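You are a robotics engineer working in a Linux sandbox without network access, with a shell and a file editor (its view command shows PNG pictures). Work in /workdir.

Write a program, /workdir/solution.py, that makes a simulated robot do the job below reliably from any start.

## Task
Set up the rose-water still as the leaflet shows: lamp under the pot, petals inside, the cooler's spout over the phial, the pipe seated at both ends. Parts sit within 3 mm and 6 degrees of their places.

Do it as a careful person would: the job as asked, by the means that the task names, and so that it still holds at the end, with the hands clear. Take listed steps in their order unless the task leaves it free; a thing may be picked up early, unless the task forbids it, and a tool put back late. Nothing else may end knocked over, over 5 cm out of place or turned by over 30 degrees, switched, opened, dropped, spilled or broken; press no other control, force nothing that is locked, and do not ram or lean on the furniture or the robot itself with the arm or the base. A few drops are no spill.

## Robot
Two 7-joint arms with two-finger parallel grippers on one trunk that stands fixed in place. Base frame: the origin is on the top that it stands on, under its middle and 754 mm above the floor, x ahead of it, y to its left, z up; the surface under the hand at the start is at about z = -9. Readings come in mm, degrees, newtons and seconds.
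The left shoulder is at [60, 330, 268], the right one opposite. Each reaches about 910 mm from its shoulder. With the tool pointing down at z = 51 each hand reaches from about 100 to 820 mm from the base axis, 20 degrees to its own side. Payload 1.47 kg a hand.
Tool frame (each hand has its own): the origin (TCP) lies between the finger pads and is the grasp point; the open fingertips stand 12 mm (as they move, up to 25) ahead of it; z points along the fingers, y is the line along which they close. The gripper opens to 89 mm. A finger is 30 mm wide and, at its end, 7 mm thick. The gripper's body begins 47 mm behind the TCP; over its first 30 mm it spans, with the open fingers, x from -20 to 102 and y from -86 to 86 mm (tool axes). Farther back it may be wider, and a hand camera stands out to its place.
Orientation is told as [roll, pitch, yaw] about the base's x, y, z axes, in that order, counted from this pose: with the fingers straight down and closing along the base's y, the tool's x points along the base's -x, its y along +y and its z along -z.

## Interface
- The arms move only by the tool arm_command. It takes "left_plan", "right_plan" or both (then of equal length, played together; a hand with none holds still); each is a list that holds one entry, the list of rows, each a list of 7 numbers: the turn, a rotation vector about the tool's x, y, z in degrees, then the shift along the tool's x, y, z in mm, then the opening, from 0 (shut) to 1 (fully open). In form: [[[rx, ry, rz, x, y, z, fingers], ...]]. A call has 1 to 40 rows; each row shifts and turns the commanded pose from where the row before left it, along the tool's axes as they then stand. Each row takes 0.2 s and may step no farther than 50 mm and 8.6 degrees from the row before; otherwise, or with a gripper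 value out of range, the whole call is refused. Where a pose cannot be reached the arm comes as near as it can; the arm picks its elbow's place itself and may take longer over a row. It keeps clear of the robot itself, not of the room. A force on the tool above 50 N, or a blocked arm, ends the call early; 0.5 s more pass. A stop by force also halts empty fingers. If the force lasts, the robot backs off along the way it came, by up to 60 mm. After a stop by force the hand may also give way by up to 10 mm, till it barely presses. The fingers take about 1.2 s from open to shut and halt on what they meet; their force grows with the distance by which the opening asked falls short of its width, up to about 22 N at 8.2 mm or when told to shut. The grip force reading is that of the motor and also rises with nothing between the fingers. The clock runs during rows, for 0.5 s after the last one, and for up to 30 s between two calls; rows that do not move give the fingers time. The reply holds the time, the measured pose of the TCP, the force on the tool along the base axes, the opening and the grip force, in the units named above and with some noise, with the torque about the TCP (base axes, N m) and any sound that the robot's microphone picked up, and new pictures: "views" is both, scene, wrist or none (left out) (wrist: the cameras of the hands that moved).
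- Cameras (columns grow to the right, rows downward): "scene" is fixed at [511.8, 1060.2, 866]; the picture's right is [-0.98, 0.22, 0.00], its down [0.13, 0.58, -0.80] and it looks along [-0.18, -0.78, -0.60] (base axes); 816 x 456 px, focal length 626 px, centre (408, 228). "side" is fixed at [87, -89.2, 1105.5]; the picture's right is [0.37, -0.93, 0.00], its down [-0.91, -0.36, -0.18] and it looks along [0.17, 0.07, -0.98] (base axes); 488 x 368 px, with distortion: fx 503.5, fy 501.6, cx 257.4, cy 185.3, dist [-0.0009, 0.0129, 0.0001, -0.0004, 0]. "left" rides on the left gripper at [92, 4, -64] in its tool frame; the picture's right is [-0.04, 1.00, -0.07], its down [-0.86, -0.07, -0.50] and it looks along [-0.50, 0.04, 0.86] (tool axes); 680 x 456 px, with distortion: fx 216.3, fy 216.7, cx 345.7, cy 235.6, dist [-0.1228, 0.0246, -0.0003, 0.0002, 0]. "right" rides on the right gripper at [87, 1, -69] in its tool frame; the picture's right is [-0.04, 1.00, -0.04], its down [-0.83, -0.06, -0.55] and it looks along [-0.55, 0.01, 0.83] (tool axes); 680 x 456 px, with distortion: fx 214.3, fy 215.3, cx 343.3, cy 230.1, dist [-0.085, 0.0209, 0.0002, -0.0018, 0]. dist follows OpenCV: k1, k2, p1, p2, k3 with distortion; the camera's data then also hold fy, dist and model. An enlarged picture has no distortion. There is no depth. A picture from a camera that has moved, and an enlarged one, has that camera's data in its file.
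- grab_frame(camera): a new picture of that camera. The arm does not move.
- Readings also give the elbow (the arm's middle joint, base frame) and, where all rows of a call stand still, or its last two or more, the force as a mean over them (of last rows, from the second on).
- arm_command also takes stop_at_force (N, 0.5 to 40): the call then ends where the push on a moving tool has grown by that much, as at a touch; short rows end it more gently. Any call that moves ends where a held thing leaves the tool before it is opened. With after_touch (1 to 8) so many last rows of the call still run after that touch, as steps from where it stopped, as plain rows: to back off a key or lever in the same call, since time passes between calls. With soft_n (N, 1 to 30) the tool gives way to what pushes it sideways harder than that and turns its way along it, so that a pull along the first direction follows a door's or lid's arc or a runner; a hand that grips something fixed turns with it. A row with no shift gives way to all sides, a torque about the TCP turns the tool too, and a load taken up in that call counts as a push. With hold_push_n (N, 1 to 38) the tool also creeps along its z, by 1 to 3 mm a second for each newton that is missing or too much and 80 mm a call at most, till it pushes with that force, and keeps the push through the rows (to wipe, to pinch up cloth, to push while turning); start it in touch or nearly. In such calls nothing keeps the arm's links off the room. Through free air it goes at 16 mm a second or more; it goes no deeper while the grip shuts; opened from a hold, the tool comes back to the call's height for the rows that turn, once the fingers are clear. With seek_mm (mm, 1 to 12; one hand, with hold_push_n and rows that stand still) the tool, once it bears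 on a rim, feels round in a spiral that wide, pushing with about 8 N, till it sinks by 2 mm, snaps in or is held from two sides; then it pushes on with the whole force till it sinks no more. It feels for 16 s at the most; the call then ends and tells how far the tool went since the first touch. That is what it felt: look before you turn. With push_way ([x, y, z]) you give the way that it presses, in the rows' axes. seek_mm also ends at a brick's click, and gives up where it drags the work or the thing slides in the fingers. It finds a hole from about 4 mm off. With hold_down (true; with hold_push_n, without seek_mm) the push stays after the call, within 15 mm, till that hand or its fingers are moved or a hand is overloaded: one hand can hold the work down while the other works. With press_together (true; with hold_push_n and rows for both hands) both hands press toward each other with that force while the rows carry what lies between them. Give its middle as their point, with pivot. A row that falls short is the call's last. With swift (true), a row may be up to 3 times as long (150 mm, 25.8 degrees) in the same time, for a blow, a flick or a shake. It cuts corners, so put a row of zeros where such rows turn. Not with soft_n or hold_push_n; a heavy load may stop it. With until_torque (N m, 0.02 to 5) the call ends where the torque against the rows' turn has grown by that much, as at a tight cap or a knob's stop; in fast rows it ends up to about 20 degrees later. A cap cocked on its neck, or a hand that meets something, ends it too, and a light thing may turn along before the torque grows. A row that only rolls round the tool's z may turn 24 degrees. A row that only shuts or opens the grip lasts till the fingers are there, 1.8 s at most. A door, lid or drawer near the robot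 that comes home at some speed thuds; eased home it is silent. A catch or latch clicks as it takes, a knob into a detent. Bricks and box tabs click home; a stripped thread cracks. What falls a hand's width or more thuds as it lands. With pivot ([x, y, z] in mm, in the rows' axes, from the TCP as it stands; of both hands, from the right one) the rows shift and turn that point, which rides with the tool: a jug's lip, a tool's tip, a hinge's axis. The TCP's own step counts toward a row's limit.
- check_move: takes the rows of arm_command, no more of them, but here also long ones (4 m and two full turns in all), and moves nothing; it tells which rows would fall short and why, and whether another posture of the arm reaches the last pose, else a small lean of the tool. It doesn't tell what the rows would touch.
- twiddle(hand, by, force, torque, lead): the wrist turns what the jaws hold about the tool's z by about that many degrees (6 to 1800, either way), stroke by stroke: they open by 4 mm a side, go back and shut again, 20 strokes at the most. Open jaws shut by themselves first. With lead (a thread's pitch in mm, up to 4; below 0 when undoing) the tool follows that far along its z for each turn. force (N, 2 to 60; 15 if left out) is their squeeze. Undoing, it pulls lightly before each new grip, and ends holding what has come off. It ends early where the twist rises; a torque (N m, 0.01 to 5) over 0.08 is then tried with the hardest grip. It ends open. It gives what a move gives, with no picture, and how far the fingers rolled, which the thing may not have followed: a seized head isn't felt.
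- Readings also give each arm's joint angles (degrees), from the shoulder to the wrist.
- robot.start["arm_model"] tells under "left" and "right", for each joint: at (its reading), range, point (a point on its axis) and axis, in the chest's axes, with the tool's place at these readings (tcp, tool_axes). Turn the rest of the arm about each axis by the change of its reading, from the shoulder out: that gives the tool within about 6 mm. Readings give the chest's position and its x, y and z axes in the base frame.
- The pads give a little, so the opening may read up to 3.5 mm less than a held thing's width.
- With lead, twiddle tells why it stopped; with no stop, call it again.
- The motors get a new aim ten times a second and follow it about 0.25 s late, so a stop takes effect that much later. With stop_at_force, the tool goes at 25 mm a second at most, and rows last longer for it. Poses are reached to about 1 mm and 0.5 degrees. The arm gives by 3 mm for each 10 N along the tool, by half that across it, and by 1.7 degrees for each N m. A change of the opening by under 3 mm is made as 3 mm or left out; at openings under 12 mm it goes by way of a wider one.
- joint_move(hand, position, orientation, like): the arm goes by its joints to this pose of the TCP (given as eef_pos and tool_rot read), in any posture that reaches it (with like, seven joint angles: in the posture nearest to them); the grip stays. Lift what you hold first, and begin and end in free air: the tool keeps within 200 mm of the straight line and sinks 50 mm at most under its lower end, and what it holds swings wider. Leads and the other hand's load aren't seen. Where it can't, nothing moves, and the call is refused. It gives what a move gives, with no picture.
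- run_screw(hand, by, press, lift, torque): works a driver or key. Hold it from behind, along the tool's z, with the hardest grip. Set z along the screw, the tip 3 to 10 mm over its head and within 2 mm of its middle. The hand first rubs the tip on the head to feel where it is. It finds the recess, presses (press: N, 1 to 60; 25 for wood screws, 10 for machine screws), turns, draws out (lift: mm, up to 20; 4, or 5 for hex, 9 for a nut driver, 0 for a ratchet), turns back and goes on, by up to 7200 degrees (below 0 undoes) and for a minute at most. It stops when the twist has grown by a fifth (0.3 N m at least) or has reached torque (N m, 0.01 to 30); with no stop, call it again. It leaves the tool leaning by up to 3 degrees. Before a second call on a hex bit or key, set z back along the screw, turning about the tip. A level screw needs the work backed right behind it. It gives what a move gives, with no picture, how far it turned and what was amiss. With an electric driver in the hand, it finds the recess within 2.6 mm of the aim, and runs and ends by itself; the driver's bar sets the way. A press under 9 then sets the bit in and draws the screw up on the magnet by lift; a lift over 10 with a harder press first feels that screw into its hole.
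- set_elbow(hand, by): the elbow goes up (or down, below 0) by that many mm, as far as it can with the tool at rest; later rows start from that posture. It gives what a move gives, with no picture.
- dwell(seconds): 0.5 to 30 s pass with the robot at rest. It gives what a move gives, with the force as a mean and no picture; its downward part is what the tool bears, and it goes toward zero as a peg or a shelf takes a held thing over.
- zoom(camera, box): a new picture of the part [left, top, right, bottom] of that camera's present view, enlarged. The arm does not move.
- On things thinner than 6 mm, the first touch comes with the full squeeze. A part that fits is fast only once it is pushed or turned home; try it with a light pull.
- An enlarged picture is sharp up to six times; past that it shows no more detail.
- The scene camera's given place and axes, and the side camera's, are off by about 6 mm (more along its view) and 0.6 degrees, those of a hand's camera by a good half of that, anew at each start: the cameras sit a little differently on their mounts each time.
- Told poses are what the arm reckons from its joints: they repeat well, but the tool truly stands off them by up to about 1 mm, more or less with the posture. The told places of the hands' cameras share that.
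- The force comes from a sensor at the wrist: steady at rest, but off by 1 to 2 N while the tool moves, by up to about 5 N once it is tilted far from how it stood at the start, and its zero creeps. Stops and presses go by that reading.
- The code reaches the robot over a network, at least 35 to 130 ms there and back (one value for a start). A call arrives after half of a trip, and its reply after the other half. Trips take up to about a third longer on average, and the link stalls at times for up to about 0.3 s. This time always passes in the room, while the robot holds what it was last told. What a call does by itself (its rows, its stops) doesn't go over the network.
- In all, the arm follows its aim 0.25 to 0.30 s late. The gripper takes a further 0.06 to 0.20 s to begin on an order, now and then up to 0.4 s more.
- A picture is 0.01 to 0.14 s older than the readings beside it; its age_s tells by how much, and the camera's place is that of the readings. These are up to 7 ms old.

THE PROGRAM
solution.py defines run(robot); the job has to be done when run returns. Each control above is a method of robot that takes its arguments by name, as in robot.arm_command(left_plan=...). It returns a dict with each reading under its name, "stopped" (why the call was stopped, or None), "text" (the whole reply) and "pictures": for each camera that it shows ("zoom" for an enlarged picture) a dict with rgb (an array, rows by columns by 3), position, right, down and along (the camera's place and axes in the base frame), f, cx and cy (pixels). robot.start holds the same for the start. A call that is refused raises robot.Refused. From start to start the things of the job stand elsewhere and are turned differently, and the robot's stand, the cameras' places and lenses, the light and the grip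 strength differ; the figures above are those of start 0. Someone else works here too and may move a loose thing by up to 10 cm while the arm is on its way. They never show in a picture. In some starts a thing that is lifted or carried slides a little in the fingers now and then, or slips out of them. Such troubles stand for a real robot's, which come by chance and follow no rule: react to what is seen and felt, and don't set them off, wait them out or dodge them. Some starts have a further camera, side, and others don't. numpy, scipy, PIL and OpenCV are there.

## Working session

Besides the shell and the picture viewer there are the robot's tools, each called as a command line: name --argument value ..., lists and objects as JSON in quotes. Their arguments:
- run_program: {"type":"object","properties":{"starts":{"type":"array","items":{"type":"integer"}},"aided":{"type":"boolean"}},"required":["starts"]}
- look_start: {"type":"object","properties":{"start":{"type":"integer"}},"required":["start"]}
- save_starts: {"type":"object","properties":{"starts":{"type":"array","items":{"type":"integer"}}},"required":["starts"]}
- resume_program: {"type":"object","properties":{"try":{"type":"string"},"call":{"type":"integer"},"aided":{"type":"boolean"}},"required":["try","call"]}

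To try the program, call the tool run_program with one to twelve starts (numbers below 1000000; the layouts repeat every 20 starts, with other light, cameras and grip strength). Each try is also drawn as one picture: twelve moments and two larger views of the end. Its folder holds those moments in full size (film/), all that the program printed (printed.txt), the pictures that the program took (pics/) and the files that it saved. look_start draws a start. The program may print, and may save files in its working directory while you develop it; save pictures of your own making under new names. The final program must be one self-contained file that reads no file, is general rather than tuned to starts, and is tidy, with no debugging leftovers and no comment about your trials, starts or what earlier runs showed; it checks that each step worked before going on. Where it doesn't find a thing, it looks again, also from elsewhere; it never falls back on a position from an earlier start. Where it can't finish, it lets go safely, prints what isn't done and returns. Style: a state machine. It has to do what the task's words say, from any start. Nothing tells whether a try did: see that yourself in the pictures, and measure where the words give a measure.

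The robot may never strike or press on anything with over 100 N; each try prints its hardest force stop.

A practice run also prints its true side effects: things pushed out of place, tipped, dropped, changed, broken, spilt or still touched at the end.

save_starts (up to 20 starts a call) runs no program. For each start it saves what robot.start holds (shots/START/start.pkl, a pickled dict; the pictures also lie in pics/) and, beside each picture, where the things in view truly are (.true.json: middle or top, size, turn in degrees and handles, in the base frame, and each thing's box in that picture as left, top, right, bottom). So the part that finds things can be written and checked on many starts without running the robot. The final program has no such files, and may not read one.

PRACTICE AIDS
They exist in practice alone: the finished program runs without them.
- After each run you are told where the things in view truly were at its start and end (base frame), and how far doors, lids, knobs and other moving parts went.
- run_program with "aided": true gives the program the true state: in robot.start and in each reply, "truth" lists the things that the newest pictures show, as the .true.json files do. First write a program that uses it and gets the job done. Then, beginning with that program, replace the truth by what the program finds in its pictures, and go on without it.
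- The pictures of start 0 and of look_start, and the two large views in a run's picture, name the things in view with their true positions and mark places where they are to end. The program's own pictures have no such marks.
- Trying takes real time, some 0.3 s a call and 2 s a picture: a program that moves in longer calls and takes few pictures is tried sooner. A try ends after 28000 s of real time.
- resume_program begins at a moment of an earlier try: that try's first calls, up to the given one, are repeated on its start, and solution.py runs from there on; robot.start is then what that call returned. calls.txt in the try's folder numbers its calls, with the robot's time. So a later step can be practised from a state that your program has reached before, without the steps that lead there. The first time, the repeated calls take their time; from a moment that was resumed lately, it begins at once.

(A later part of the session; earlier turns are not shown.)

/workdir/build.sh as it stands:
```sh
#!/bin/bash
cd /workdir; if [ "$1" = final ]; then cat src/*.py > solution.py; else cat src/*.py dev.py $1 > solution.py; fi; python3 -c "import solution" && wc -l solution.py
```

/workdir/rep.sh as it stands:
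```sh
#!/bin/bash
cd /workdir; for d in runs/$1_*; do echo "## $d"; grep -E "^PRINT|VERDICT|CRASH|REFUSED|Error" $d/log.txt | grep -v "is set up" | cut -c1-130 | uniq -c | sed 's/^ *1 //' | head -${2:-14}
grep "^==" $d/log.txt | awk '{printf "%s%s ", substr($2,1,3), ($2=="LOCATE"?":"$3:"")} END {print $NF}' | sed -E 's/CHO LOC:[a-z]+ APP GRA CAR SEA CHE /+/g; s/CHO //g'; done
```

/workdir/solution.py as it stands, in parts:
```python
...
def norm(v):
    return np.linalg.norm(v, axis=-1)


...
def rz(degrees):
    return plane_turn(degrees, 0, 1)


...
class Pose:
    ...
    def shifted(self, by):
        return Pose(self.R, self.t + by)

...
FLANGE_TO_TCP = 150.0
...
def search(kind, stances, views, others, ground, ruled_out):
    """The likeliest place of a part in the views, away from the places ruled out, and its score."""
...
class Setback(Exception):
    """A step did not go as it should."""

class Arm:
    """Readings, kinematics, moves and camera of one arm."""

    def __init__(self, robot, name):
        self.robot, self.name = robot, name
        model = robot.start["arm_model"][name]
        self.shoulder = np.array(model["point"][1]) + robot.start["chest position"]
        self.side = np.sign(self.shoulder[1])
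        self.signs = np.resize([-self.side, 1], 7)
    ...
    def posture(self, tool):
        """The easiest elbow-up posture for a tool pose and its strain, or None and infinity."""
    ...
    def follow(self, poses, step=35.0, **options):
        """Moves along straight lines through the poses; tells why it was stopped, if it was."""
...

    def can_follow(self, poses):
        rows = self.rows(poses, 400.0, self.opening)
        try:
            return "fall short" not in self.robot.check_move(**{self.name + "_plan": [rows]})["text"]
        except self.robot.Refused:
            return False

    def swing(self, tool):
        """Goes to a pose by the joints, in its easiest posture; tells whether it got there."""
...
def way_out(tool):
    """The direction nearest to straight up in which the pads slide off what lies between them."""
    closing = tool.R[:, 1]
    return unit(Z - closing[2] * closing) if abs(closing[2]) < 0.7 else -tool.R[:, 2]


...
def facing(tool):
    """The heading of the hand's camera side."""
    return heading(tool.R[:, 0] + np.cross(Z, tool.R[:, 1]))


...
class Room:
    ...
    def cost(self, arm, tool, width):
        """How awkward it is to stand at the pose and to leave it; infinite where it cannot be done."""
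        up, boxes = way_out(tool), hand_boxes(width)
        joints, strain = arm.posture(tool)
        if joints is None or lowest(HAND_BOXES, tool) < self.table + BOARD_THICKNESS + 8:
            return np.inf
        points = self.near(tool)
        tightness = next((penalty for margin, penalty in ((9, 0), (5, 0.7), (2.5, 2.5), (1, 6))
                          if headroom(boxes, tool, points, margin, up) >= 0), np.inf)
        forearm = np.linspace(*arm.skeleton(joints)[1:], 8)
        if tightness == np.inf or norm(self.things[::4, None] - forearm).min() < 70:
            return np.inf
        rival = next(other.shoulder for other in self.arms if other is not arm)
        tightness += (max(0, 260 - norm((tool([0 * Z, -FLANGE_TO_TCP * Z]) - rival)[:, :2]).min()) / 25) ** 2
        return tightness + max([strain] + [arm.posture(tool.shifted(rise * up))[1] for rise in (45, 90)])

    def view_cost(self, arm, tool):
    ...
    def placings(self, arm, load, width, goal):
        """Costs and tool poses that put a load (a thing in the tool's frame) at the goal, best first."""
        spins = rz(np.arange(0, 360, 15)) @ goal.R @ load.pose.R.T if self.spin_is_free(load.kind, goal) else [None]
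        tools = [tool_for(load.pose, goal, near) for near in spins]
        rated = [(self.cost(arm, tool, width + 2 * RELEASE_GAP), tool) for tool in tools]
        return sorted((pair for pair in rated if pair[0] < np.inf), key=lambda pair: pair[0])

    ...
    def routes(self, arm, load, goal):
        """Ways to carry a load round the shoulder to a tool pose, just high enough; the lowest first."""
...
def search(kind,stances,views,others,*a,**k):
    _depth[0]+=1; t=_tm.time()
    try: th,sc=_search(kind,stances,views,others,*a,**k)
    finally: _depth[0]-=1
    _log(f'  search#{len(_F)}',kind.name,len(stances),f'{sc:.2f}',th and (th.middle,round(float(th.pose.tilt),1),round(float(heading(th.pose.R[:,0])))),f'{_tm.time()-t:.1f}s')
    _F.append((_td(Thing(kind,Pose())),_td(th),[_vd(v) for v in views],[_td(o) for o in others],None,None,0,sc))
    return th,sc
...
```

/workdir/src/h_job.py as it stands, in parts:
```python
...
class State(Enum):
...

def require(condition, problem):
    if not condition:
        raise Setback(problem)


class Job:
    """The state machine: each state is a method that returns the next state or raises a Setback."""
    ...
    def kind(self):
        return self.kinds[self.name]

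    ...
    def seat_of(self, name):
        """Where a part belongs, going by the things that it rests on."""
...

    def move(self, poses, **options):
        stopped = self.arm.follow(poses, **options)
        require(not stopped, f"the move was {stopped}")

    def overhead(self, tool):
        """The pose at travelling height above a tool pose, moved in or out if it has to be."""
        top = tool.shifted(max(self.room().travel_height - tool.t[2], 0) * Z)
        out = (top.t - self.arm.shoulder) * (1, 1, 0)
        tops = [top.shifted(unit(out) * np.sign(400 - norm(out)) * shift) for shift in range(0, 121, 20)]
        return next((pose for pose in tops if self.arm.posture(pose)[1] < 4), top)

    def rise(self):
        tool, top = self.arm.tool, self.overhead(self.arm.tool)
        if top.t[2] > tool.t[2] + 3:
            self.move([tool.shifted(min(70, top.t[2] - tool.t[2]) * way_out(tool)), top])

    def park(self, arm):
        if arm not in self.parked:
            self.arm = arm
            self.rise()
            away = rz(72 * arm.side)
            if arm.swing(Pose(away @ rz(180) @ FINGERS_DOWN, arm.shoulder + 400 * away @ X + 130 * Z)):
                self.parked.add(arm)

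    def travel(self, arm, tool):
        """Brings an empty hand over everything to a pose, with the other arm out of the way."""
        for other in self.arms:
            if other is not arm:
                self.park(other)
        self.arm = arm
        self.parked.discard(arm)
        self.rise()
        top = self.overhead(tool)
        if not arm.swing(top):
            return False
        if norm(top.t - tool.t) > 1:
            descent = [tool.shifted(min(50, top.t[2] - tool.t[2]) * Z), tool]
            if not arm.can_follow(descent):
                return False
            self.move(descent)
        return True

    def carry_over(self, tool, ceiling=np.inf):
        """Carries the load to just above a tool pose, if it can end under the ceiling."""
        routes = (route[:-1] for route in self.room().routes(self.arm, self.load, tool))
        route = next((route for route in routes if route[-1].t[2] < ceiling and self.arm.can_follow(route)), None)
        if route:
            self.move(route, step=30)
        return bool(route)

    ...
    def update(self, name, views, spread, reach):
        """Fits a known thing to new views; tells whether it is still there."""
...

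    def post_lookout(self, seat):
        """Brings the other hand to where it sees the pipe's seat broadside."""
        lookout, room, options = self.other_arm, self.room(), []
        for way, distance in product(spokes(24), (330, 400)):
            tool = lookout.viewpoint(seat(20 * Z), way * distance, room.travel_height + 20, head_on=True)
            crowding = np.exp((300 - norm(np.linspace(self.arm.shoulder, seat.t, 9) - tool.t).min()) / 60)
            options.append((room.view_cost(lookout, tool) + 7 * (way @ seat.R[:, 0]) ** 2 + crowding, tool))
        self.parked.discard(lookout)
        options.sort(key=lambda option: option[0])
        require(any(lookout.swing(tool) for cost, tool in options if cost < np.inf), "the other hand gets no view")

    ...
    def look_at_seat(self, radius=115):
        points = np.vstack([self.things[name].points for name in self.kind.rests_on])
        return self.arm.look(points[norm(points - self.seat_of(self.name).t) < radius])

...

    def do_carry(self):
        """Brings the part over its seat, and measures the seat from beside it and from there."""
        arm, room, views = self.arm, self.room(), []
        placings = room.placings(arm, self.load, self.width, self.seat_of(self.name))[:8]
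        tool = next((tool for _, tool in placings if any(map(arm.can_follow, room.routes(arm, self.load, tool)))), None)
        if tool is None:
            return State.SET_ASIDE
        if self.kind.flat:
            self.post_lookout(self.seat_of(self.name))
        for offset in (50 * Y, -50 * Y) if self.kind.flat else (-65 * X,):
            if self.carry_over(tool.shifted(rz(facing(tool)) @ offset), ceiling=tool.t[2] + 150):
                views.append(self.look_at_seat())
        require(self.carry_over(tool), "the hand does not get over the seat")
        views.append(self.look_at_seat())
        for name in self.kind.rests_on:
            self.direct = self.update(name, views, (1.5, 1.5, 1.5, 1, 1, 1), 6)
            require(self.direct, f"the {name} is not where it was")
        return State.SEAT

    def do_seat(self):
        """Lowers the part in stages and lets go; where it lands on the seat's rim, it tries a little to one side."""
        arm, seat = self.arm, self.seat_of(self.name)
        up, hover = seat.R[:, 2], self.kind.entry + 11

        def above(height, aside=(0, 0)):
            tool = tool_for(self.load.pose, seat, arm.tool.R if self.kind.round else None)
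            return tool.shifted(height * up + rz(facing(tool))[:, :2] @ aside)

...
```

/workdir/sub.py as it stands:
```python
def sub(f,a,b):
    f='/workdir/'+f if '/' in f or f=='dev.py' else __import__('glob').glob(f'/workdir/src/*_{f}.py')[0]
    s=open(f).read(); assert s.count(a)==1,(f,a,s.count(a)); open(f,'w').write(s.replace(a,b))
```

```bash
cd /workdir && python3 - <<'E'
from sub import sub
sub('plan','''        tightness += (max(0, 260 - norm((tool([0 * Z, -FLANGE_TO_TCP * Z]) - rival)[:, :2]).min()) / 25) ** 2
''','''        tightness += (max(0, 260 - norm((tool([0 * Z, 40 * X, -FLANGE_TO_TCP * Z]) - rival)[:, :2]).min()) / 25) ** 2
''')
sub('job','''    def overhead(self, tool):''','''    def overhead(self, arm, tool):''')
sub('job','''        out = (top.t - self.arm.shoulder) * (1, 1, 0)''','''        out = (top.t - arm.shoulder) * (1, 1, 0)''')
sub('job','''if self.arm.posture(pose)[1] < 4), top)''','''if arm.posture(pose)[1] < 4), top)''')
sub('job','''    def rise(self):
        tool, top = self.arm.tool, self.overhead(self.arm.tool)
        if top.t[2] > tool.t[2] + 3:
            self.move([tool.shifted(min(70, top.t[2] - tool.t[2]) * way_out(tool)), top])
''','''    def rise(self, arm):
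        tool, top = arm.tool, self.overhead(arm, arm.tool)
        if top.t[2] > tool.t[2] + 3:
            arm.move([tool.shifted(min(70, top.t[2] - tool.t[2]) * way_out(tool)), top])
''')
sub('job','''            self.arm = arm
            self.rise()
            away''','''            self.rise(arm)
            away''')
sub('job','''        for other in self.arms:
            if other is not arm:
                self.park(other)
        self.arm = arm
        self.parked.discard(arm)
        self.rise()
        top = self.overhead(tool)
''','''        self.arm = arm
        self.park(self.other_arm)
        self.parked.discard(arm)
        self.rise(arm)
        top = self.overhead(arm, tool)
''')
sub('job','''        self.rise()
        return State.PREPARE''','''        self.rise(arm)
        return State.PREPARE''')
sub('job','''    def move(self, poses, **options):
        stopped = self.arm.follow(poses, **options)
        require(not stopped, f"the move was {stopped}")

''','')
sub('job','''def require(condition, problem):
    if not condition:
        raise Setback(problem)


''','')
sub('arm','''class Arm:''','''def require(condition, problem):
    if not condition:
        raise Setback(problem)


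class Arm:''')
sub('arm','''    def can_follow(self''','''    def move(self, poses, **options):
        stopped = self.follow(poses, **options)
        require(not stopped, f"the move was {stopped}")

    def can_follow(self''')
sub('job','''    def post_lookout(self, seat):
        """Brings the other hand to where it sees the pipe's seat broadside."""
        lookout, room, options = self.other_arm, self.room(), []
''','''    def post_lookout(self, goal):
        """Brings the other hand to where it sees the seat broadside and leaves the way to the goal open."""
        lookout, room, seat, options = self.other_arm, self.room(), self.seat_of(self.name), []
''')
sub('job','''        require(any(lookout.swing(tool) for cost, tool in options if cost < np.inf), "the other hand gets no view")''',
'''        require(any(lookout.swing(tool) and self.arm.can_follow([goal]) for cost, tool in options if cost < np.inf),
                "the other hand gets no view")''')
s=open('src/h_job.py').read()
a=s.index('    def do_carry(self):'); b=s.index('    def do_seat(self')
s=s[:a]+'''    def do_carry(self):
        """Brings the part over its seat, and measures the seat from beside it and from there."""
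        arm, room, views = self.arm, self.room(), []
        self.park(self.other_arm)
        for cost, tool in room.placings(arm, self.load, self.width, self.seat_of(self.name))[:8]:
            if any(map(arm.can_follow, room.routes(arm, self.load, tool))):
                break
        else:
            return State.SET_ASIDE
        for offset in (50 * Y, -50 * Y) if self.kind.flat else (-65 * X,):
            beside = tool.shifted(rz(facing(tool)) @ offset)
            if room.crowding(arm, beside) < cost + 4 and self.carry_over(beside, ceiling=tool.t[2] + 150):
                views.append(self.look_at_seat())
        require(self.carry_over(tool), "the hand does not get over the seat")
        views.append(self.look_at_seat())
        for name in self.kind.rests_on:
            self.direct = self.update(name, views, (1.5, 1.5, 1.5, 1, 1, 1), 6)
            require(self.direct, f"the {name} is not where it was")
        if self.kind.flat:
            self.post_lookout(tool)
        return State.SEAT

'''+s[b:]
# self.move -> arm.move
import re
out=[]
for blk in re.split(r'(?=\n    def )',s):
    local=re.search(r'\barm(, \w+)* = self\.arm|def travel',blk)
    out.append(blk.replace('self.move(','arm.move(' if local else 'self.arm.move('))
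open('src/h_job.py','w').write(''.join(out))
sub('plan','''        rival = next(other.shoulder for other in self.arms if other is not arm)
        tightness += (max(0, 260 - norm((tool([0 * Z, 40 * X, -FLANGE_TO_TCP * Z]) - rival)[:, :2]).min()) / 25) ** 2
        return tightness + max([strain] + [arm.posture(tool.shifted(rise * up))[1] for rise in (45, 90)])
''','''        strain = max([strain] + [arm.posture(tool.shifted(rise * up))[1] for rise in (45, 90)])
        return tightness + strain + self.crowding(arm, tool)

    def crowding(self, arm, tool):
        """A cost for coming near the other arm's shoulder."""
        rival = next(other.shoulder for other in self.arms if other is not arm)
        return (max(0, 260 - norm((tool([0 * Z, 40 * X, -FLANGE_TO_TCP * Z]) - rival)[:, :2]).min()) / 25) ** 2
''')
E
./build.sh; python3 -m pyflakes solution.py 2>&1 | head; grep -n "\.move(" src/h_job.py | cut -c1-110
```

```text
1763 solution.py
python3.13: No module named pyflakes
136:            arm.move([tool.shifted(min(70, top.t[2] - tool.t[2]) * way_out(tool)), top])
158:            arm.move(descent)
166:            self.arm.move(route, step=30)
172:        self.arm.move([self.arm.tool.shifted(20 * way_out(self.arm.tool))], step=8)
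173:        self.arm.move([self.arm.tool.shifted(45 * way_out(self.arm.tool))])
424:        arm.move([tool.shifted(norm(arm.tool.t - tool.t) * way_out(tool)), tool], step=5, stop_at_force=6)
425:        arm.move([aim(arm.tool, 4)], step=2, stop_at_force=6)
429:        arm.move([arm.tool.shifted(25 * Z)], step=6)
473:        arm.move([above(max(height(), hover)), above(hover)], step=5, stop_at_force=5)
480:                arm.move([above(self.kind.entry + gap, aside)], step=2, stop_at_force=4)
487:            arm.move([arm.tool.shifted(max(hover - height(), 0) * up)], step=4)
537:            arm.move([arm.tool.shifted(np.clip(self.room().travel_height - arm.tool.t[2], 0, 25) * Z)], st
```

run_program --starts '[81,64]' --aided true

```text
start 81: the simulator could not run this start; take another

start 64: the program ran to its end; ended at 474 s after 360 calls; force stops 0; side effects: none; picture: runs/019_start64/film.png
truly, at the start (base frame, mm): still stand middle [327.0, 74.0, 39.0], turned 161.0 degrees; spirit lamp middle [262.0, 478.0, 20.0], turned -94.0 degrees; blue phial middle [189.0, -321.0, 24.0], turned 85.0 degrees; copper still pot middle [451.0, 488.0, 51.0], turned -117.0 degrees; petal basket middle [314.0, 382.0, 33.0], turned 59.0 degrees; onion dome middle [340.0, 288.0, 34.0], turned -65.0 degrees; coil cooler middle [316.0, -150.0, 57.0], turned -171.0 degrees; swan-neck pipe middle [423.0, -211.0, 35.0], turned -88.0 degrees; pipe board middle [338.0, -213.0, 11.0], turned -88.0 degrees; pot board middle [352.0, 389.0, -3.0], turned -91.0 degrees; still leaflet middle [617.0, 66.0, 125.0], turned -93.0 degrees; small yellow t-shirt middle [622.0, 452.0, 25.0], its own corners (two of the hem, then the upper outer ends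) [[702.0, 454.0, -5.0], [629.0, 448.0, -5.0], [577.0, 552.0, -6.0], [675.0, 373.0, -6.0]], the middle of its top edge [540.0, 477.0, -2.0], 20% lying open
truly, at the end (base frame, mm): still stand middle [327.0, 74.0, 39.0], turned 161.0 degrees; spirit lamp middle [404.0, 48.0, 29.0], turned -172.0 degrees; blue phial middle [226.0, 108.0, 41.0], turned 81.0 degrees; copper still pot middle [404.0, 49.0, 101.0], turned 164.0 degrees; petal basket middle [403.0, 48.0, 138.0], turned 9.0 degrees; onion dome middle [403.0, 49.0, 171.0], turned -100.0 degrees; coil cooler middle [265.0, 95.0, 133.0], turned 161.0 degrees; swan-neck pipe middle [342.0, 69.0, 210.0], turned 162.0 degrees
```

run_program --starts '[65,67,68,70,71,73,77,78,79,80,86,89]' --aided true

```text
start 65: the program ran to its end; ended at 506 s after 360 calls; force stops 0; side effects: none; picture: runs/020_start65/film.png
truly, at the start (base frame, mm): still stand middle [321.0, 4.0, 37.0], turned 156.0 degrees; spirit lamp middle [219.0, 417.0, 19.0], turned -142.0 degrees; blue phial middle [303.0, -307.0, 31.0], turned 60.0 degrees; copper still pot middle [440.0, 415.0, 50.0], turned 90.0 degrees; petal basket middle [246.0, 295.0, 32.0], turned -144.0 degrees; onion dome middle [362.0, 282.0, 33.0], turned -11.0 degrees; coil cooler middle [332.0, -204.0, 56.0], turned -26.0 degrees; swan-neck pipe middle [398.0, -238.0, 34.0], turned -98.0 degrees; still leaflet middle [613.0, 38.0, 116.0], turned -90.0 degrees; pipe board middle [314.0, -226.0, 10.0], turned -98.0 degrees; pot board middle [361.0, 378.0, -3.0], turned -96.0 degrees; small yellow t-shirt middle [622.0, 441.0, 25.0], its own corners (two of the hem, then the upper outer ends) [[701.0, 440.0, -6.0], [628.0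, 437.0, -6.0], [579.0, 542.0, -6.0], [671.0, 360.0, -6.0]], the middle of its top edge [539.0, 469.0, -2.0], 20% lying open
truly, at the end (base frame, mm): still stand middle [321.0, 4.0, 37.0], turned 156.0 degrees; spirit lamp middle [395.0, -29.0, 28.0], turned 149.0 degrees; blue phial middle [226.0, 47.0, 40.0], turned -174.0 degrees; copper still pot middle [394.0, -29.0, 99.0], turned 50.0 degrees; petal basket middle [396.0, -29.0, 135.0], turned 177.0 degrees; onion dome middle [394.0, -29.0, 168.0], turned -20.0 degrees; coil cooler middle [262.0, 31.0, 131.0], turned 156.0 degrees; swan-neck pipe middle [336.0, -3.0, 207.0], turned 156.0 degrees

start 67: the program ran to its end; ended at 518 s after 388 calls; force stops 0; side effects: none; picture: runs/020_start67/film.png
truly, at the start (base frame, mm): still stand middle [291.0, 122.0, 43.0], turned -143.0 degrees; spirit lamp middle [264.0, 516.0, 25.0], turned 141.0 degrees; blue phial middle [204.0, -261.0, 37.0], turned 165.0 degrees; copper still pot middle [415.0, 451.0, 56.0], turned 2.0 degrees; petal basket middle [216.0, 330.0, 38.0], turned 44.0 degrees; onion dome middle [264.0, 430.0, 39.0], turned 30.0 degrees; coil cooler middle [326.0, -130.0, 61.0], turned 65.0 degrees; swan-neck pipe middle [406.0, -190.0, 40.0], turned -92.0 degrees; still leaflet middle [586.0, 171.0, 123.0], turned -90.0 degrees; pot board middle [325.0, 421.0, 3.0], turned -92.0 degrees; pipe board middle [322.0, -187.0, 16.0], turned -92.0 degrees; small yellow t-shirt middle [600.0, 490.0, 30.0], its own corners (two of the hem, then the upper outer ends) [[679.0, 491.0, 0.0], [606.0, 486.0, 0.0], [555.0, 591.0, 0.0], [651.0, 411.0, 0.0]], the middle of its top edge [517.0, 517.0, 4.0], 20% lying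 open
truly, at the end (base frame, mm): still stand middle [291.0, 122.0, 43.0], turned -143.0 degrees; spirit lamp middle [355.0, 170.0, 34.0], turned 87.0 degrees; blue phial middle [207.0, 59.0, 46.0], turned -158.0 degrees; copper still pot middle [355.0, 169.0, 104.0], turned -51.0 degrees; petal basket middle [355.0, 169.0, 141.0], turned 4.0 degrees; onion dome middle [354.0, 170.0, 174.0], turned -24.0 degrees; coil cooler middle [239.0, 84.0, 137.0], turned -143.0 degrees; swan-neck pipe middle [304.0, 132.0, 212.0], turned -143.0 degrees

start 68: the program ran to its end; ended at 563 s after 442 calls; force stops 0; side effects: none; picture: runs/020_start68/film.png
truly, at the start (base frame, mm): still stand middle [272.0, 41.0, 46.0], turned -128.0 degrees; spirit lamp middle [231.0, 412.0, 28.0], turned 128.0 degrees; blue phial middle [242.0, -404.0, 32.0], turned 121.0 degrees; copper still pot middle [352.0, 401.0, 59.0], turned -152.0 degrees; petal basket middle [248.0, 310.0, 41.0], turned -145.0 degrees; onion dome middle [341.0, 265.0, 42.0], turned 88.0 degrees; coil cooler middle [277.0, -225.0, 65.0], turned 114.0 degrees; swan-neck pipe middle [358.0, -250.0, 42.0], turned -89.0 degrees; still leaflet middle [572.0, 64.0, 132.0], turned -95.0 degrees; pipe board middle [271.0, -252.0, 18.0], turned -89.0 degrees; pot board middle [316.0, 342.0, 4.0], turned -87.0 degrees
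truly, at the end (base frame, mm): still stand middle [272.0, 41.0, 46.0], turned -128.0 degrees; spirit lamp middle [323.0, 106.0, 36.0], turned 84.0 degrees; blue phial middle [205.0, -43.0, 49.0], turned -158.0 degrees; copper still pot middle [323.0, 106.0, 109.0], turned 158.0 degrees; petal basket middle [324.0, 106.0, 147.0], turned -168.0 degrees; onion dome middle [323.0, 107.0, 181.0], turned 65.0 degrees; coil cooler middle [231.0, -9.0, 142.0], turned -132.0 degrees; swan-neck pipe middle [282.0, 55.0, 221.0], turned -128.0 degrees

start 70: the program ran to its end; ended at 585 s after 435 calls; force stops 0; side effects: none; picture: runs/020_start70/film.png
truly, at the start (base frame, mm): still stand middle [362.0, 17.0, 44.0], turned 106.0 degrees; spirit lamp middle [259.0, 412.0, 26.0], turned 52.0 degrees; blue phial middle [202.0, -344.0, 37.0], turned 176.0 degrees; copper still pot middle [407.0, 404.0, 56.0], turned -80.0 degrees; petal basket middle [242.0, 301.0, 38.0], turned 76.0 degrees; onion dome middle [359.0, 282.0, 39.0], turned 106.0 degrees; coil cooler middle [284.0, -204.0, 62.0], turned -87.0 degrees; swan-neck pipe middle [382.0, -277.0, 40.0], turned -92.0 degrees; still leaflet middle [584.0, -30.0, 124.0], turned -96.0 degrees; pipe board middle [297.0, -274.0, 16.0], turned -92.0 degrees; pot board middle [342.0, 337.0, 3.0], turned -97.0 degrees; small yellow t-shirt middle [600.0, 374.0, 31.0], its own corners (two of the hem, then the upper outer ends) [[679.0, 374.0, 1.0], [606.0, 370.0, 1.0], [556.0, 476.0, 0.0], [650.0, 294.0, 0.0]], the middle of its top edge [517.0, 402.0, 4.0], 20% lying open
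truly, at the end (base frame, mm): still stand middle [362.0, 17.0, 44.0], turned 106.0 degrees; spirit lamp middle [384.0, -60.0, 34.0], turned -22.0 degrees; blue phial middle [332.0, 118.0, 47.0], turned -73.0 degrees; copper still pot middle [384.0, -60.0, 105.0], turned -152.0 degrees; petal basket middle [384.0, -60.0, 141.0], turned 31.0 degrees; onion dome middle [383.0, -60.0, 174.0], turned 77.0 degrees; coil cooler middle [344.0, 78.0, 137.0], turned 106.0 degrees; swan-neck pipe middle [366.0, 0.0, 213.0], turned 106.0 degrees

start 71: the program ran to its end; ended at 534 s after 398 calls; force stops 0; side effects: none; picture: runs/020_start71/film.png
truly, at the start (base frame, mm): still stand middle [336.0, 88.0, 45.0], turned -156.0 degrees; spirit lamp middle [217.0, 466.0, 26.0], turned 37.0 degrees; blue phial middle [275.0, -370.0, 31.0], turned 82.0 degrees; copper still pot middle [403.0, 463.0, 58.0], turned 127.0 degrees; petal basket middle [234.0, 323.0, 39.0], turned 1.0 degrees; onion dome middle [392.0, 296.0, 40.0], turned -92.0 degrees; coil cooler middle [347.0, -172.0, 64.0], turned -46.0 degrees; swan-neck pipe middle [451.0, -193.0, 41.0], turned -83.0 degrees; still leaflet middle [628.0, 136.0, 124.0], turned -86.0 degrees; pipe board middle [365.0, -203.0, 17.0], turned -83.0 degrees; pot board middle [338.0, 387.0, 3.0], turned -94.0 degrees; small yellow t-shirt middle [604.0, 453.0, 31.0], its own corners (two of the hem, then the upper outer ends) [[683.0, 459.0, 1.0], [611.0, 450.0, 1.0], [553.0, 551.0, 0.0], [660.0, 377.0, 0.0]], the middle of its top edge [519.0, 474.0, 4.0], 20% lying open
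truly, at the end (base frame, mm): still stand middle [336.0, 88.0, 45.0], turned -156.0 degrees; spirit lamp middle [410.0, 121.0, 35.0], turned 16.0 degrees; blue phial middle [238.0, 44.0, 48.0], turned 155.0 degrees; copper still pot middle [411.0, 121.0, 108.0], turned 62.0 degrees; petal basket middle [411.0, 120.0, 146.0], turned -95.0 degrees; onion dome middle [411.0, 121.0, 179.0], turned -113.0 degrees; coil cooler middle [276.0, 61.0, 141.0], turned -156.0 degrees; swan-neck pipe middle [352.0, 94.0, 219.0], turned -156.0 degrees

start 73: the program ran to its end; ended at 539 s after 402 calls; force stops 0; side effects: none; picture: runs/020_start73/film.png
truly, at the start (base frame, mm): still stand middle [243.0, -17.0, 41.0], turned -118.0 degrees; spirit lamp middle [186.0, 346.0, 21.0], turned -32.0 degrees; blue phial middle [286.0, -433.0, 34.0], turned -60.0 degrees; copper still pot middle [325.0, 325.0, 53.0], turned -51.0 degrees; petal basket middle [212.0, 161.0, 30.0], turned -144.0 degrees; onion dome middle [300.0, 224.0, 35.0], turned -7.0 degrees; coil cooler middle [330.0, -249.0, 59.0], turned 37.0 degrees; swan-neck pipe middle [431.0, -307.0, 37.0], turned -79.0 degrees; still leaflet middle [591.0, 14.0, 127.0], turned -81.0 degrees; pipe board middle [347.0, -324.0, 12.0], turned -79.0 degrees; pot board middle [305.0, 290.0, -1.0], turned -88.0 degrees; small yellow t-shirt middle [547.0, 378.0, 27.0], its own corners (two of the hem, then the upper outer ends) [[625.0, 390.0, -4.0], [554.0, 375.0, -4.0], [489.0, 472.0, -4.0], [608.0, 306.0, -4.0]], the middle of its top edge [462.0, 394.0, 0.0], 20% lying open
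truly, at the end (base frame, mm): still stand middle [243.0, -17.0, 41.0], turned -118.0 degrees; spirit lamp middle [281.0, 55.0, 31.0], turned -135.0 degrees; blue phial middle [192.0, -111.0, 43.0], turned 46.0 degrees; copper still pot middle [281.0, 55.0, 103.0], turned -110.0 degrees; petal basket middle [282.0, 54.0, 140.0], turned 23.0 degrees; onion dome middle [282.0, 54.0, 174.0], turned -36.0 degrees; coil cooler middle [212.0, -74.0, 136.0], turned -119.0 degrees; swan-neck pipe middle [251.0, -2.0, 213.0], turned -119.0 degrees

start 77: the program ran to its end; ended at 552 s after 398 calls; force stops 0; side effects: none; picture: runs/020_start77/film.png
truly, at the start (base frame, mm): still stand middle [257.0, -91.0, 42.0], turned 163.0 degrees; spirit lamp middle [301.0, 290.0, 22.0], turned -82.0 degrees; blue phial middle [231.0, -434.0, 35.0], turned 68.0 degrees; copper still pot middle [392.0, 346.0, 54.0], turned -78.0 degrees; petal basket middle [237.0, 192.0, 35.0], turned 8.0 degrees; onion dome middle [335.0, 207.0, 36.0], turned -179.0 degrees; coil cooler middle [333.0, -317.0, 61.0], turned -153.0 degrees; swan-neck pipe middle [427.0, -335.0, 38.0], turned -78.0 degrees; pipe board middle [341.0, -354.0, 13.0], turned -78.0 degrees; still leaflet middle [595.0, 16.0, 124.0], turned -86.0 degrees
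truly, at the end (base frame, mm): still stand middle [257.0, -91.0, 42.0], turned 163.0 degrees; spirit lamp middle [338.0, -115.0, 32.0], turned -128.0 degrees; blue phial middle [152.0, -59.0, 45.0], turned 97.0 degrees; copper still pot middle [337.0, -115.0, 106.0], turned -140.0 degrees; petal basket middle [337.0, -116.0, 144.0], turned -22.0 degrees; onion dome middle [337.0, -114.0, 178.0], turned 148.0 degrees; coil cooler middle [193.0, -71.0, 140.0], turned 164.0 degrees; swan-neck pipe middle [273.0, -95.0, 219.0], turned 163.0 degrees

start 78: the program ran to its end; ended at 1088 s after 769 calls; force stops 0; side effects: none; picture: runs/020_start78/film.png
truly, at the start (base frame, mm): still stand middle [197.0, -23.0, 36.0], turned 118.0 degrees; spirit lamp middle [219.0, 279.0, 17.0], turned -116.0 degrees; blue phial middle [185.0, -405.0, 30.0], turned 62.0 degrees; copper still pot middle [344.0, 382.0, 48.0], turned -103.0 degrees; petal basket middle [288.0, 188.0, 30.0], turned 5.0 degrees; onion dome middle [338.0, 242.0, 31.0], turned 92.0 degrees; coil cooler middle [309.0, -266.0, 55.0], turned -162.0 degrees; swan-neck pipe middle [384.0, -331.0, 32.0], turned -95.0 degrees; still leaflet middle [591.0, -25.0, 119.0], turned -92.0 degrees; pipe board middle [298.0, -322.0, 8.0], turned -95.0 degrees
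truly, at the end (base frame, mm): still stand middle [197.0, -23.0, 36.0], turned 118.0 degrees; spirit lamp middle [234.0, -94.0, 27.0], turned 168.0 degrees; blue phial middle [147.0, 72.0, 39.0], turned 45.0 degrees; copper still pot middle [235.0, -95.0, 99.0], turned 164.0 degrees; petal basket middle [234.0, -94.0, 136.0], turned -15.0 degrees; onion dome middle [235.0, -95.0, 169.0], turned 32.0 degrees; coil cooler middle [166.0, 36.0, 132.0], turned 117.0 degrees; swan-neck pipe middle [369.0, -313.0, 3.0], turned 99.0 degrees

start 79: the program ran to its end; ended at 499 s after 369 calls; force stops 0; side effects: none; picture: runs/020_start79/film.png
truly, at the start (base frame, mm): still stand middle [275.0, -44.0, 40.0], turned -90.0 degrees; spirit lamp middle [210.0, 317.0, 21.0], turned -165.0 degrees; blue phial middle [229.0, -359.0, 33.0], turned 71.0 degrees; copper still pot middle [367.0, 344.0, 52.0], turned 81.0 degrees; petal basket middle [183.0, 250.0, 34.0], turned -177.0 degrees; onion dome middle [279.0, 181.0, 35.0], turned -112.0 degrees; coil cooler middle [272.0, -254.0, 59.0], turned -28.0 degrees; swan-neck pipe middle [353.0, -326.0, 36.0], turned -87.0 degrees; still leaflet middle [557.0, -41.0, 119.0], turned -90.0 degrees; pipe board middle [265.0, -330.0, 11.0], turned -87.0 degrees; pot board middle [280.0, 262.0, -3.0], turned -87.0 degrees; small yellow t-shirt middle [544.0, 328.0, 25.0], its own corners (two of the hem, then the upper outer ends) [[623.0, 330.0, -5.0], [551.0, 324.0, -5.0], [497.0, 428.0, -6.0], [597.0, 249.0, -6.0]], the middle of its top edge [461.0, 353.0, -2.0], 20% lying open
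truly, at the end (base frame, mm): still stand middle [275.0, -44.0, 40.0], turned -90.0 degrees; spirit lamp middle [276.0, 40.0, 30.0], turned 44.0 degrees; blue phial middle [274.0, -152.0, 42.0], turned 145.0 degrees; copper still pot middle [276.0, 39.0, 103.0], turned 20.0 degrees; petal basket middle [277.0, 39.0, 141.0], turned 167.0 degrees; onion dome middle [276.0, 39.0, 175.0], turned -127.0 degrees; coil cooler middle [275.0, -110.0, 136.0], turned -90.0 degrees; swan-neck pipe middle [276.0, -26.0, 215.0], turned -91.0 degrees

start 80: the program ran to its end; ended at 505 s after 371 calls; force stops 0; side effects: none; picture: runs/020_start80/film.png
truly, at the start (base frame, mm): still stand middle [229.0, -32.0, 36.0], turned 23.0 degrees; spirit lamp middle [215.0, 384.0, 13.0], turned -113.0 degrees; blue phial middle [186.0, -383.0, 25.0], turned 62.0 degrees; copper still pot middle [430.0, 298.0, 48.0], turned 5.0 degrees; petal basket middle [299.0, 215.0, 30.0], turned -140.0 degrees; onion dome middle [373.0, 179.0, 31.0], turned -57.0 degrees; coil cooler middle [283.0, -237.0, 54.0], turned 145.0 degrees; swan-neck pipe middle [421.0, -333.0, 32.0], turned -91.0 degrees; still leaflet middle [618.0, -35.0, 114.0], turned -89.0 degrees; pipe board middle [336.0, -331.0, 8.0], turned -91.0 degrees; pot board middle [357.0, 254.0, -5.0], turned -93.0 degrees; small yellow t-shirt middle [614.0, 339.0, 23.0], its own corners (two of the hem, then the upper outer ends) [[693.0, 341.0, -8.0], [621.0, 335.0, -8.0], [567.0, 439.0, -8.0], [667.0, 261.0, -8.0]], the middle of its top edge [531.0, 363.0, -4.0], 20% lying open
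truly, at the end (base frame, mm): still stand middle [229.0, -32.0, 36.0], turned 23.0 degrees; spirit lamp middle [155.0, -64.0, 26.0], turned 150.0 degrees; blue phial middle [327.0, 9.0, 39.0], turned 129.0 degrees; copper still pot middle [155.0, -63.0, 97.0], turned -48.0 degrees; petal basket middle [154.0, -64.0, 134.0], turned -177.0 degrees; onion dome middle [155.0, -63.0, 167.0], turned -95.0 degrees; coil cooler middle [288.0, -6.0, 130.0], turned 22.0 degrees; swan-neck pipe middle [213.0, -38.0, 206.0], turned 24.0 degrees

start 86: the program ran to its end; ended at 827 s after 579 calls; force stops 0; side effects: none; picture: runs/020_start86/film.png
truly, at the start (base frame, mm): still stand middle [214.0, 130.0, 42.0], turned 89.0 degrees; spirit lamp middle [213.0, 504.0, 24.0], turned 81.0 degrees; blue phial middle [215.0, -335.0, 15.0], turned 180.0 degrees; copper still pot middle [372.0, 531.0, 55.0], turned 156.0 degrees; petal basket middle [210.0, 386.0, 37.0], turned 96.0 degrees; onion dome middle [303.0, 345.0, 38.0], turned 110.0 degrees; coil cooler middle [284.0, -96.0, 62.0], turned 157.0 degrees; swan-neck pipe middle [406.0, -160.0, 39.0], turned -83.0 degrees; still leaflet middle [588.0, 203.0, 121.0], turned -86.0 degrees; pipe board middle [319.0, -170.0, 14.0], turned -83.0 degrees; pot board middle [275.0, 436.0, 0.0], turned -79.0 degrees; small yellow t-shirt middle [541.0, 519.0, 28.0], its own corners (two of the hem, then the upper outer ends) [[620.0, 529.0, -3.0], [548.0, 516.0, -3.0], [485.0, 614.0, -3.0], [601.0, 446.0, -3.0]], the middle of its top edge [456.0, 535.0, 1.0], 20% lying open
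truly, at the end (base frame, mm): still stand middle [214.0, 130.0, 42.0], turned 89.0 degrees; spirit lamp middle [214.0, 47.0, 33.0], turned -24.0 degrees; blue phial middle [216.0, 239.0, 45.0], turned -146.0 degrees; copper still pot middle [214.0, 47.0, 106.0], turned 65.0 degrees; petal basket middle [214.0, 46.0, 144.0], turned 20.0 degrees; onion dome middle [214.0, 46.0, 178.0], turned 35.0 degrees; coil cooler middle [216.0, 197.0, 140.0], turned 89.0 degrees; swan-neck pipe middle [215.0, 112.0, 219.0], turned 89.0 degrees

start 89: the program ran to its end; ended at 521 s after 380 calls; force stops 0; side effects: none; picture: runs/020_start89/film.png
truly, at the start (base frame, mm): still stand middle [260.0, -180.0, 43.0], turned 6.0 degrees; spirit lamp middle [172.0, 136.0, 25.0], turned -112.0 degrees; blue phial middle [264.0, -567.0, 29.0], turned -68.0 degrees; copper still pot middle [281.0, 273.0, 56.0], turned -70.0 degrees; petal basket middle [229.0, 73.0, 38.0], turned -9.0 degrees; onion dome middle [317.0, 143.0, 39.0], turned 95.0 degrees; coil cooler middle [326.0, -377.0, 61.0], turned -107.0 degrees; swan-neck pipe middle [441.0, -422.0, 39.0], turned -87.0 degrees; still leaflet middle [592.0, -91.0, 130.0], turned -85.0 degrees; pipe board middle [355.0, -426.0, 15.0], turned -87.0 degrees; pot board middle [272.0, 180.0, 2.0], turned -78.0 degrees; small yellow t-shirt middle [535.0, 277.0, 30.0], its own corners (two of the hem, then the upper outer ends) [[613.0, 290.0, -1.0], [543.0, 274.0, -1.0], [475.0, 369.0, -1.0], [598.0, 207.0, -1.0]], the middle of its top edge [450.0, 290.0, 3.0], 20% lying open
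truly, at the end (base frame, mm): still stand middle [260.0, -180.0, 43.0], turned 6.0 degrees; spirit lamp middle [180.0, -188.0, 34.0], turned -107.0 degrees; blue phial middle [365.0, -170.0, 46.0], turned -2.0 degrees; copper still pot middle [179.0, -188.0, 105.0], turned -94.0 degrees; petal basket middle [178.0, -188.0, 142.0], turned -48.0 degrees; onion dome middle [179.0, -189.0, 175.0], turned 85.0 degrees; coil cooler middle [324.0, -174.0, 137.0], turned 6.0 degrees; swan-neck pipe middle [243.0, -183.0, 214.0], turned 6.0 degrees
```

```bash
cd /workdir && ./rep.sh 019; ./rep.sh 020 8
```

```text
## runs/019_start64
VERDICT lamp:0.2/0 phial:0.4/0 pot:1.1/1 basket:0.8/1 dome:1.3/1 cooler:0.7/0 pipe:1.1/1 OK t=473.6
PRE SUR ++++++LOC:cooler +INS FIN real=459
## runs/019_start81

## runs/020_start65
VERDICT lamp:1.5/0 phial:1.2/0 pot:1.4/1 basket:2.3/1 dome:1.3/1 cooler:0.9/0 pipe:0.8/0 OK t=506.1
PRE SUR ++++++LOC:cooler +INS FIN real=725
## runs/020_start67
VERDICT lamp:1.0/0 phial:0.8/0 pot:0.7/1 basket:1.2/1 dome:2.0/1 cooler:1.1/0 pipe:0.5/0 OK t=517.8
PRE SUR ++++++LOC:cooler +INS FIN real=742
## runs/020_start68
      2 PRINT phial: no longer where last seen: phial
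VERDICT lamp:0.3/0 phial:1.5/0 pot:0.5/1 basket:1.2/1 dome:1.7/1 cooler:2.2/4 pipe:0.9/0 OK t=563.3
PRE SUR +LOC:phial REC INS SUR LOC:phial REC INS SUR +++++LOC:cooler +INS FIN real=771
## runs/020_start70
PRINT dome: the move was stopped in row 8 (left hand): the held thing left the tool; the commanded pose is now the measured one
VERDICT lamp:0.7/0 phial:0.9/0 pot:0.9/1 basket:0.7/1 dome:1.7/1 cooler:0.6/0 pipe:1.5/0 OK t=584.5
PRE SUR ++LOC:pot APP GRA PUT INS ++LOC:dome APP GRA CAR REC INS ++LOC:cooler +INS FIN real=793
## runs/020_start71
PRINT phial: no longer where last seen: phial
VERDICT lamp:1.2/0 phial:1.0/0 pot:0.9/0 basket:1.9/0 dome:0.9/0 cooler:0.4/0 pipe:1.1/0 OK t=533.5
PRE SUR +LOC:phial APP GRA REC INS SUR +++++LOC:cooler +INS FIN real=746
## runs/020_start73
      2   REFUSED joint_move it found no way there; nothing moved
VERDICT lamp:0.7/0 phial:0.5/0 pot:0.8/1 basket:0.7/1 dome:1.2/1 cooler:0.7/1 pipe:0.3/1 OK t=538.6
PRE SUR +LOC:phial APP GRA PUT INS +++++LOC:cooler +INS FIN real=794
## runs/020_start77
PRINT basket: no longer where last seen: basket
VERDICT lamp:1.0/0 phial:0.8/0 pot:0.6/0 basket:1.0/0 dome:1.1/0 cooler:0.9/1 pipe:1.1/0 OK t=551.4
PRE SUR +++LOC:basket APP GRA REC INS SUR +++LOC:cooler +INS FIN real=781
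## runs/020_start78
      5   REFUSED joint_move it found no way there; nothing moved
PRINT pipe: the move was stopped in row 7 (right hand): the held thing left the tool; the commanded pose is now the measured one
PRINT pipe: it is no longer where it was
      2 PRINT dome: cannot find: pipe
PRINT pipe: the move was stopped in row 12 (right hand): the force on the tool changed by as much as was asked; the commanded pose
      2   REFUSED joint_move it found no way there; nothing moved
PRINT pipe: the other hand does not make out the seat
      2   REFUSED joint_move it found no way there; nothing moved
PRE SUR LOC:lamp APP GRA SET PUT INS ++++++LOC:cooler LOC:pipe APP GRA CAR REC INS LOC:dome LOC:pipe REC INS SUR REC INS SUR REC INS SUR LOC:dome LOC:pipe APP GRA REC INS LOC:pipe APP GRA CAR SEA REC CAR SEA REC CAR SEA REC CAR SEA REC CAR SEA REC CAR SEA REC CAR SEA REC CAR SEA FIN SET PUT real=1325
## runs/020_start79
VERDICT lamp:1.3/0 phial:1.1/0 pot:0.5/0 basket:1.3/0 dome:0.8/0 cooler:1.1/0 pipe:1.3/1 OK t=499.1
PRE SUR ++++++LOC:cooler +INS FIN real=749
## runs/020_start80
VERDICT lamp:0.9/0 phial:0.7/0 pot:0.2/0 basket:1.2/0 dome:0.4/0 cooler:1.2/1 pipe:0.9/1 OK t=505.1
PRE SUR ++++++LOC:cooler +INS FIN real=731
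## runs/020_start86
PRINT phial: the move was stopped in row 17 (right hand): the force on the tool changed by as much as was asked; the commanded pos
PRINT phial: the move was stopped in row 2 (right hand): the force on the tool changed by as much as was asked; the commanded pose
      5 PRINT phial: the move was stopped in row 17 (right hand): the force on the tool changed by as much as was asked; the commanded pos
VERDICT lamp:1.6/0 phial:1.0/0 pot:1.4/0 basket:1.6/0 dome:1.8/0 cooler:1.6/0 pipe:1.9/0 OK t=827.2
PRE SUR +LOC:phial APP GRA REC INS LOC:phial APP GRA REC INS LOC:phial APP GRA REC INS LOC:phial APP GRA REC INS LOC:phial APP GRA REC INS LOC:phial APP GRA REC INS LOC:phial APP GRA REC INS LOC:phial APP GRA SET PUT INS +++++LOC:cooler +INS FIN real=1046
## runs/020_start89
  REFUSED joint_move it found no way there; nothing moved
PRINT lamp: it has moved
VERDICT lamp:1.0/0 phial:1.2/0 pot:1.0/1 basket:1.8/1 dome:1.6/1 cooler:0.9/0 pipe:1.4/0 OK t=520.5
PRE SUR LOC:lamp APP GRA REC INS ++++++LOC:cooler +INS FIN real=743grep: runs/019_start81/log.txt: No such file or directory
grep: runs/019_start81/log.txt: No such file or directory
```

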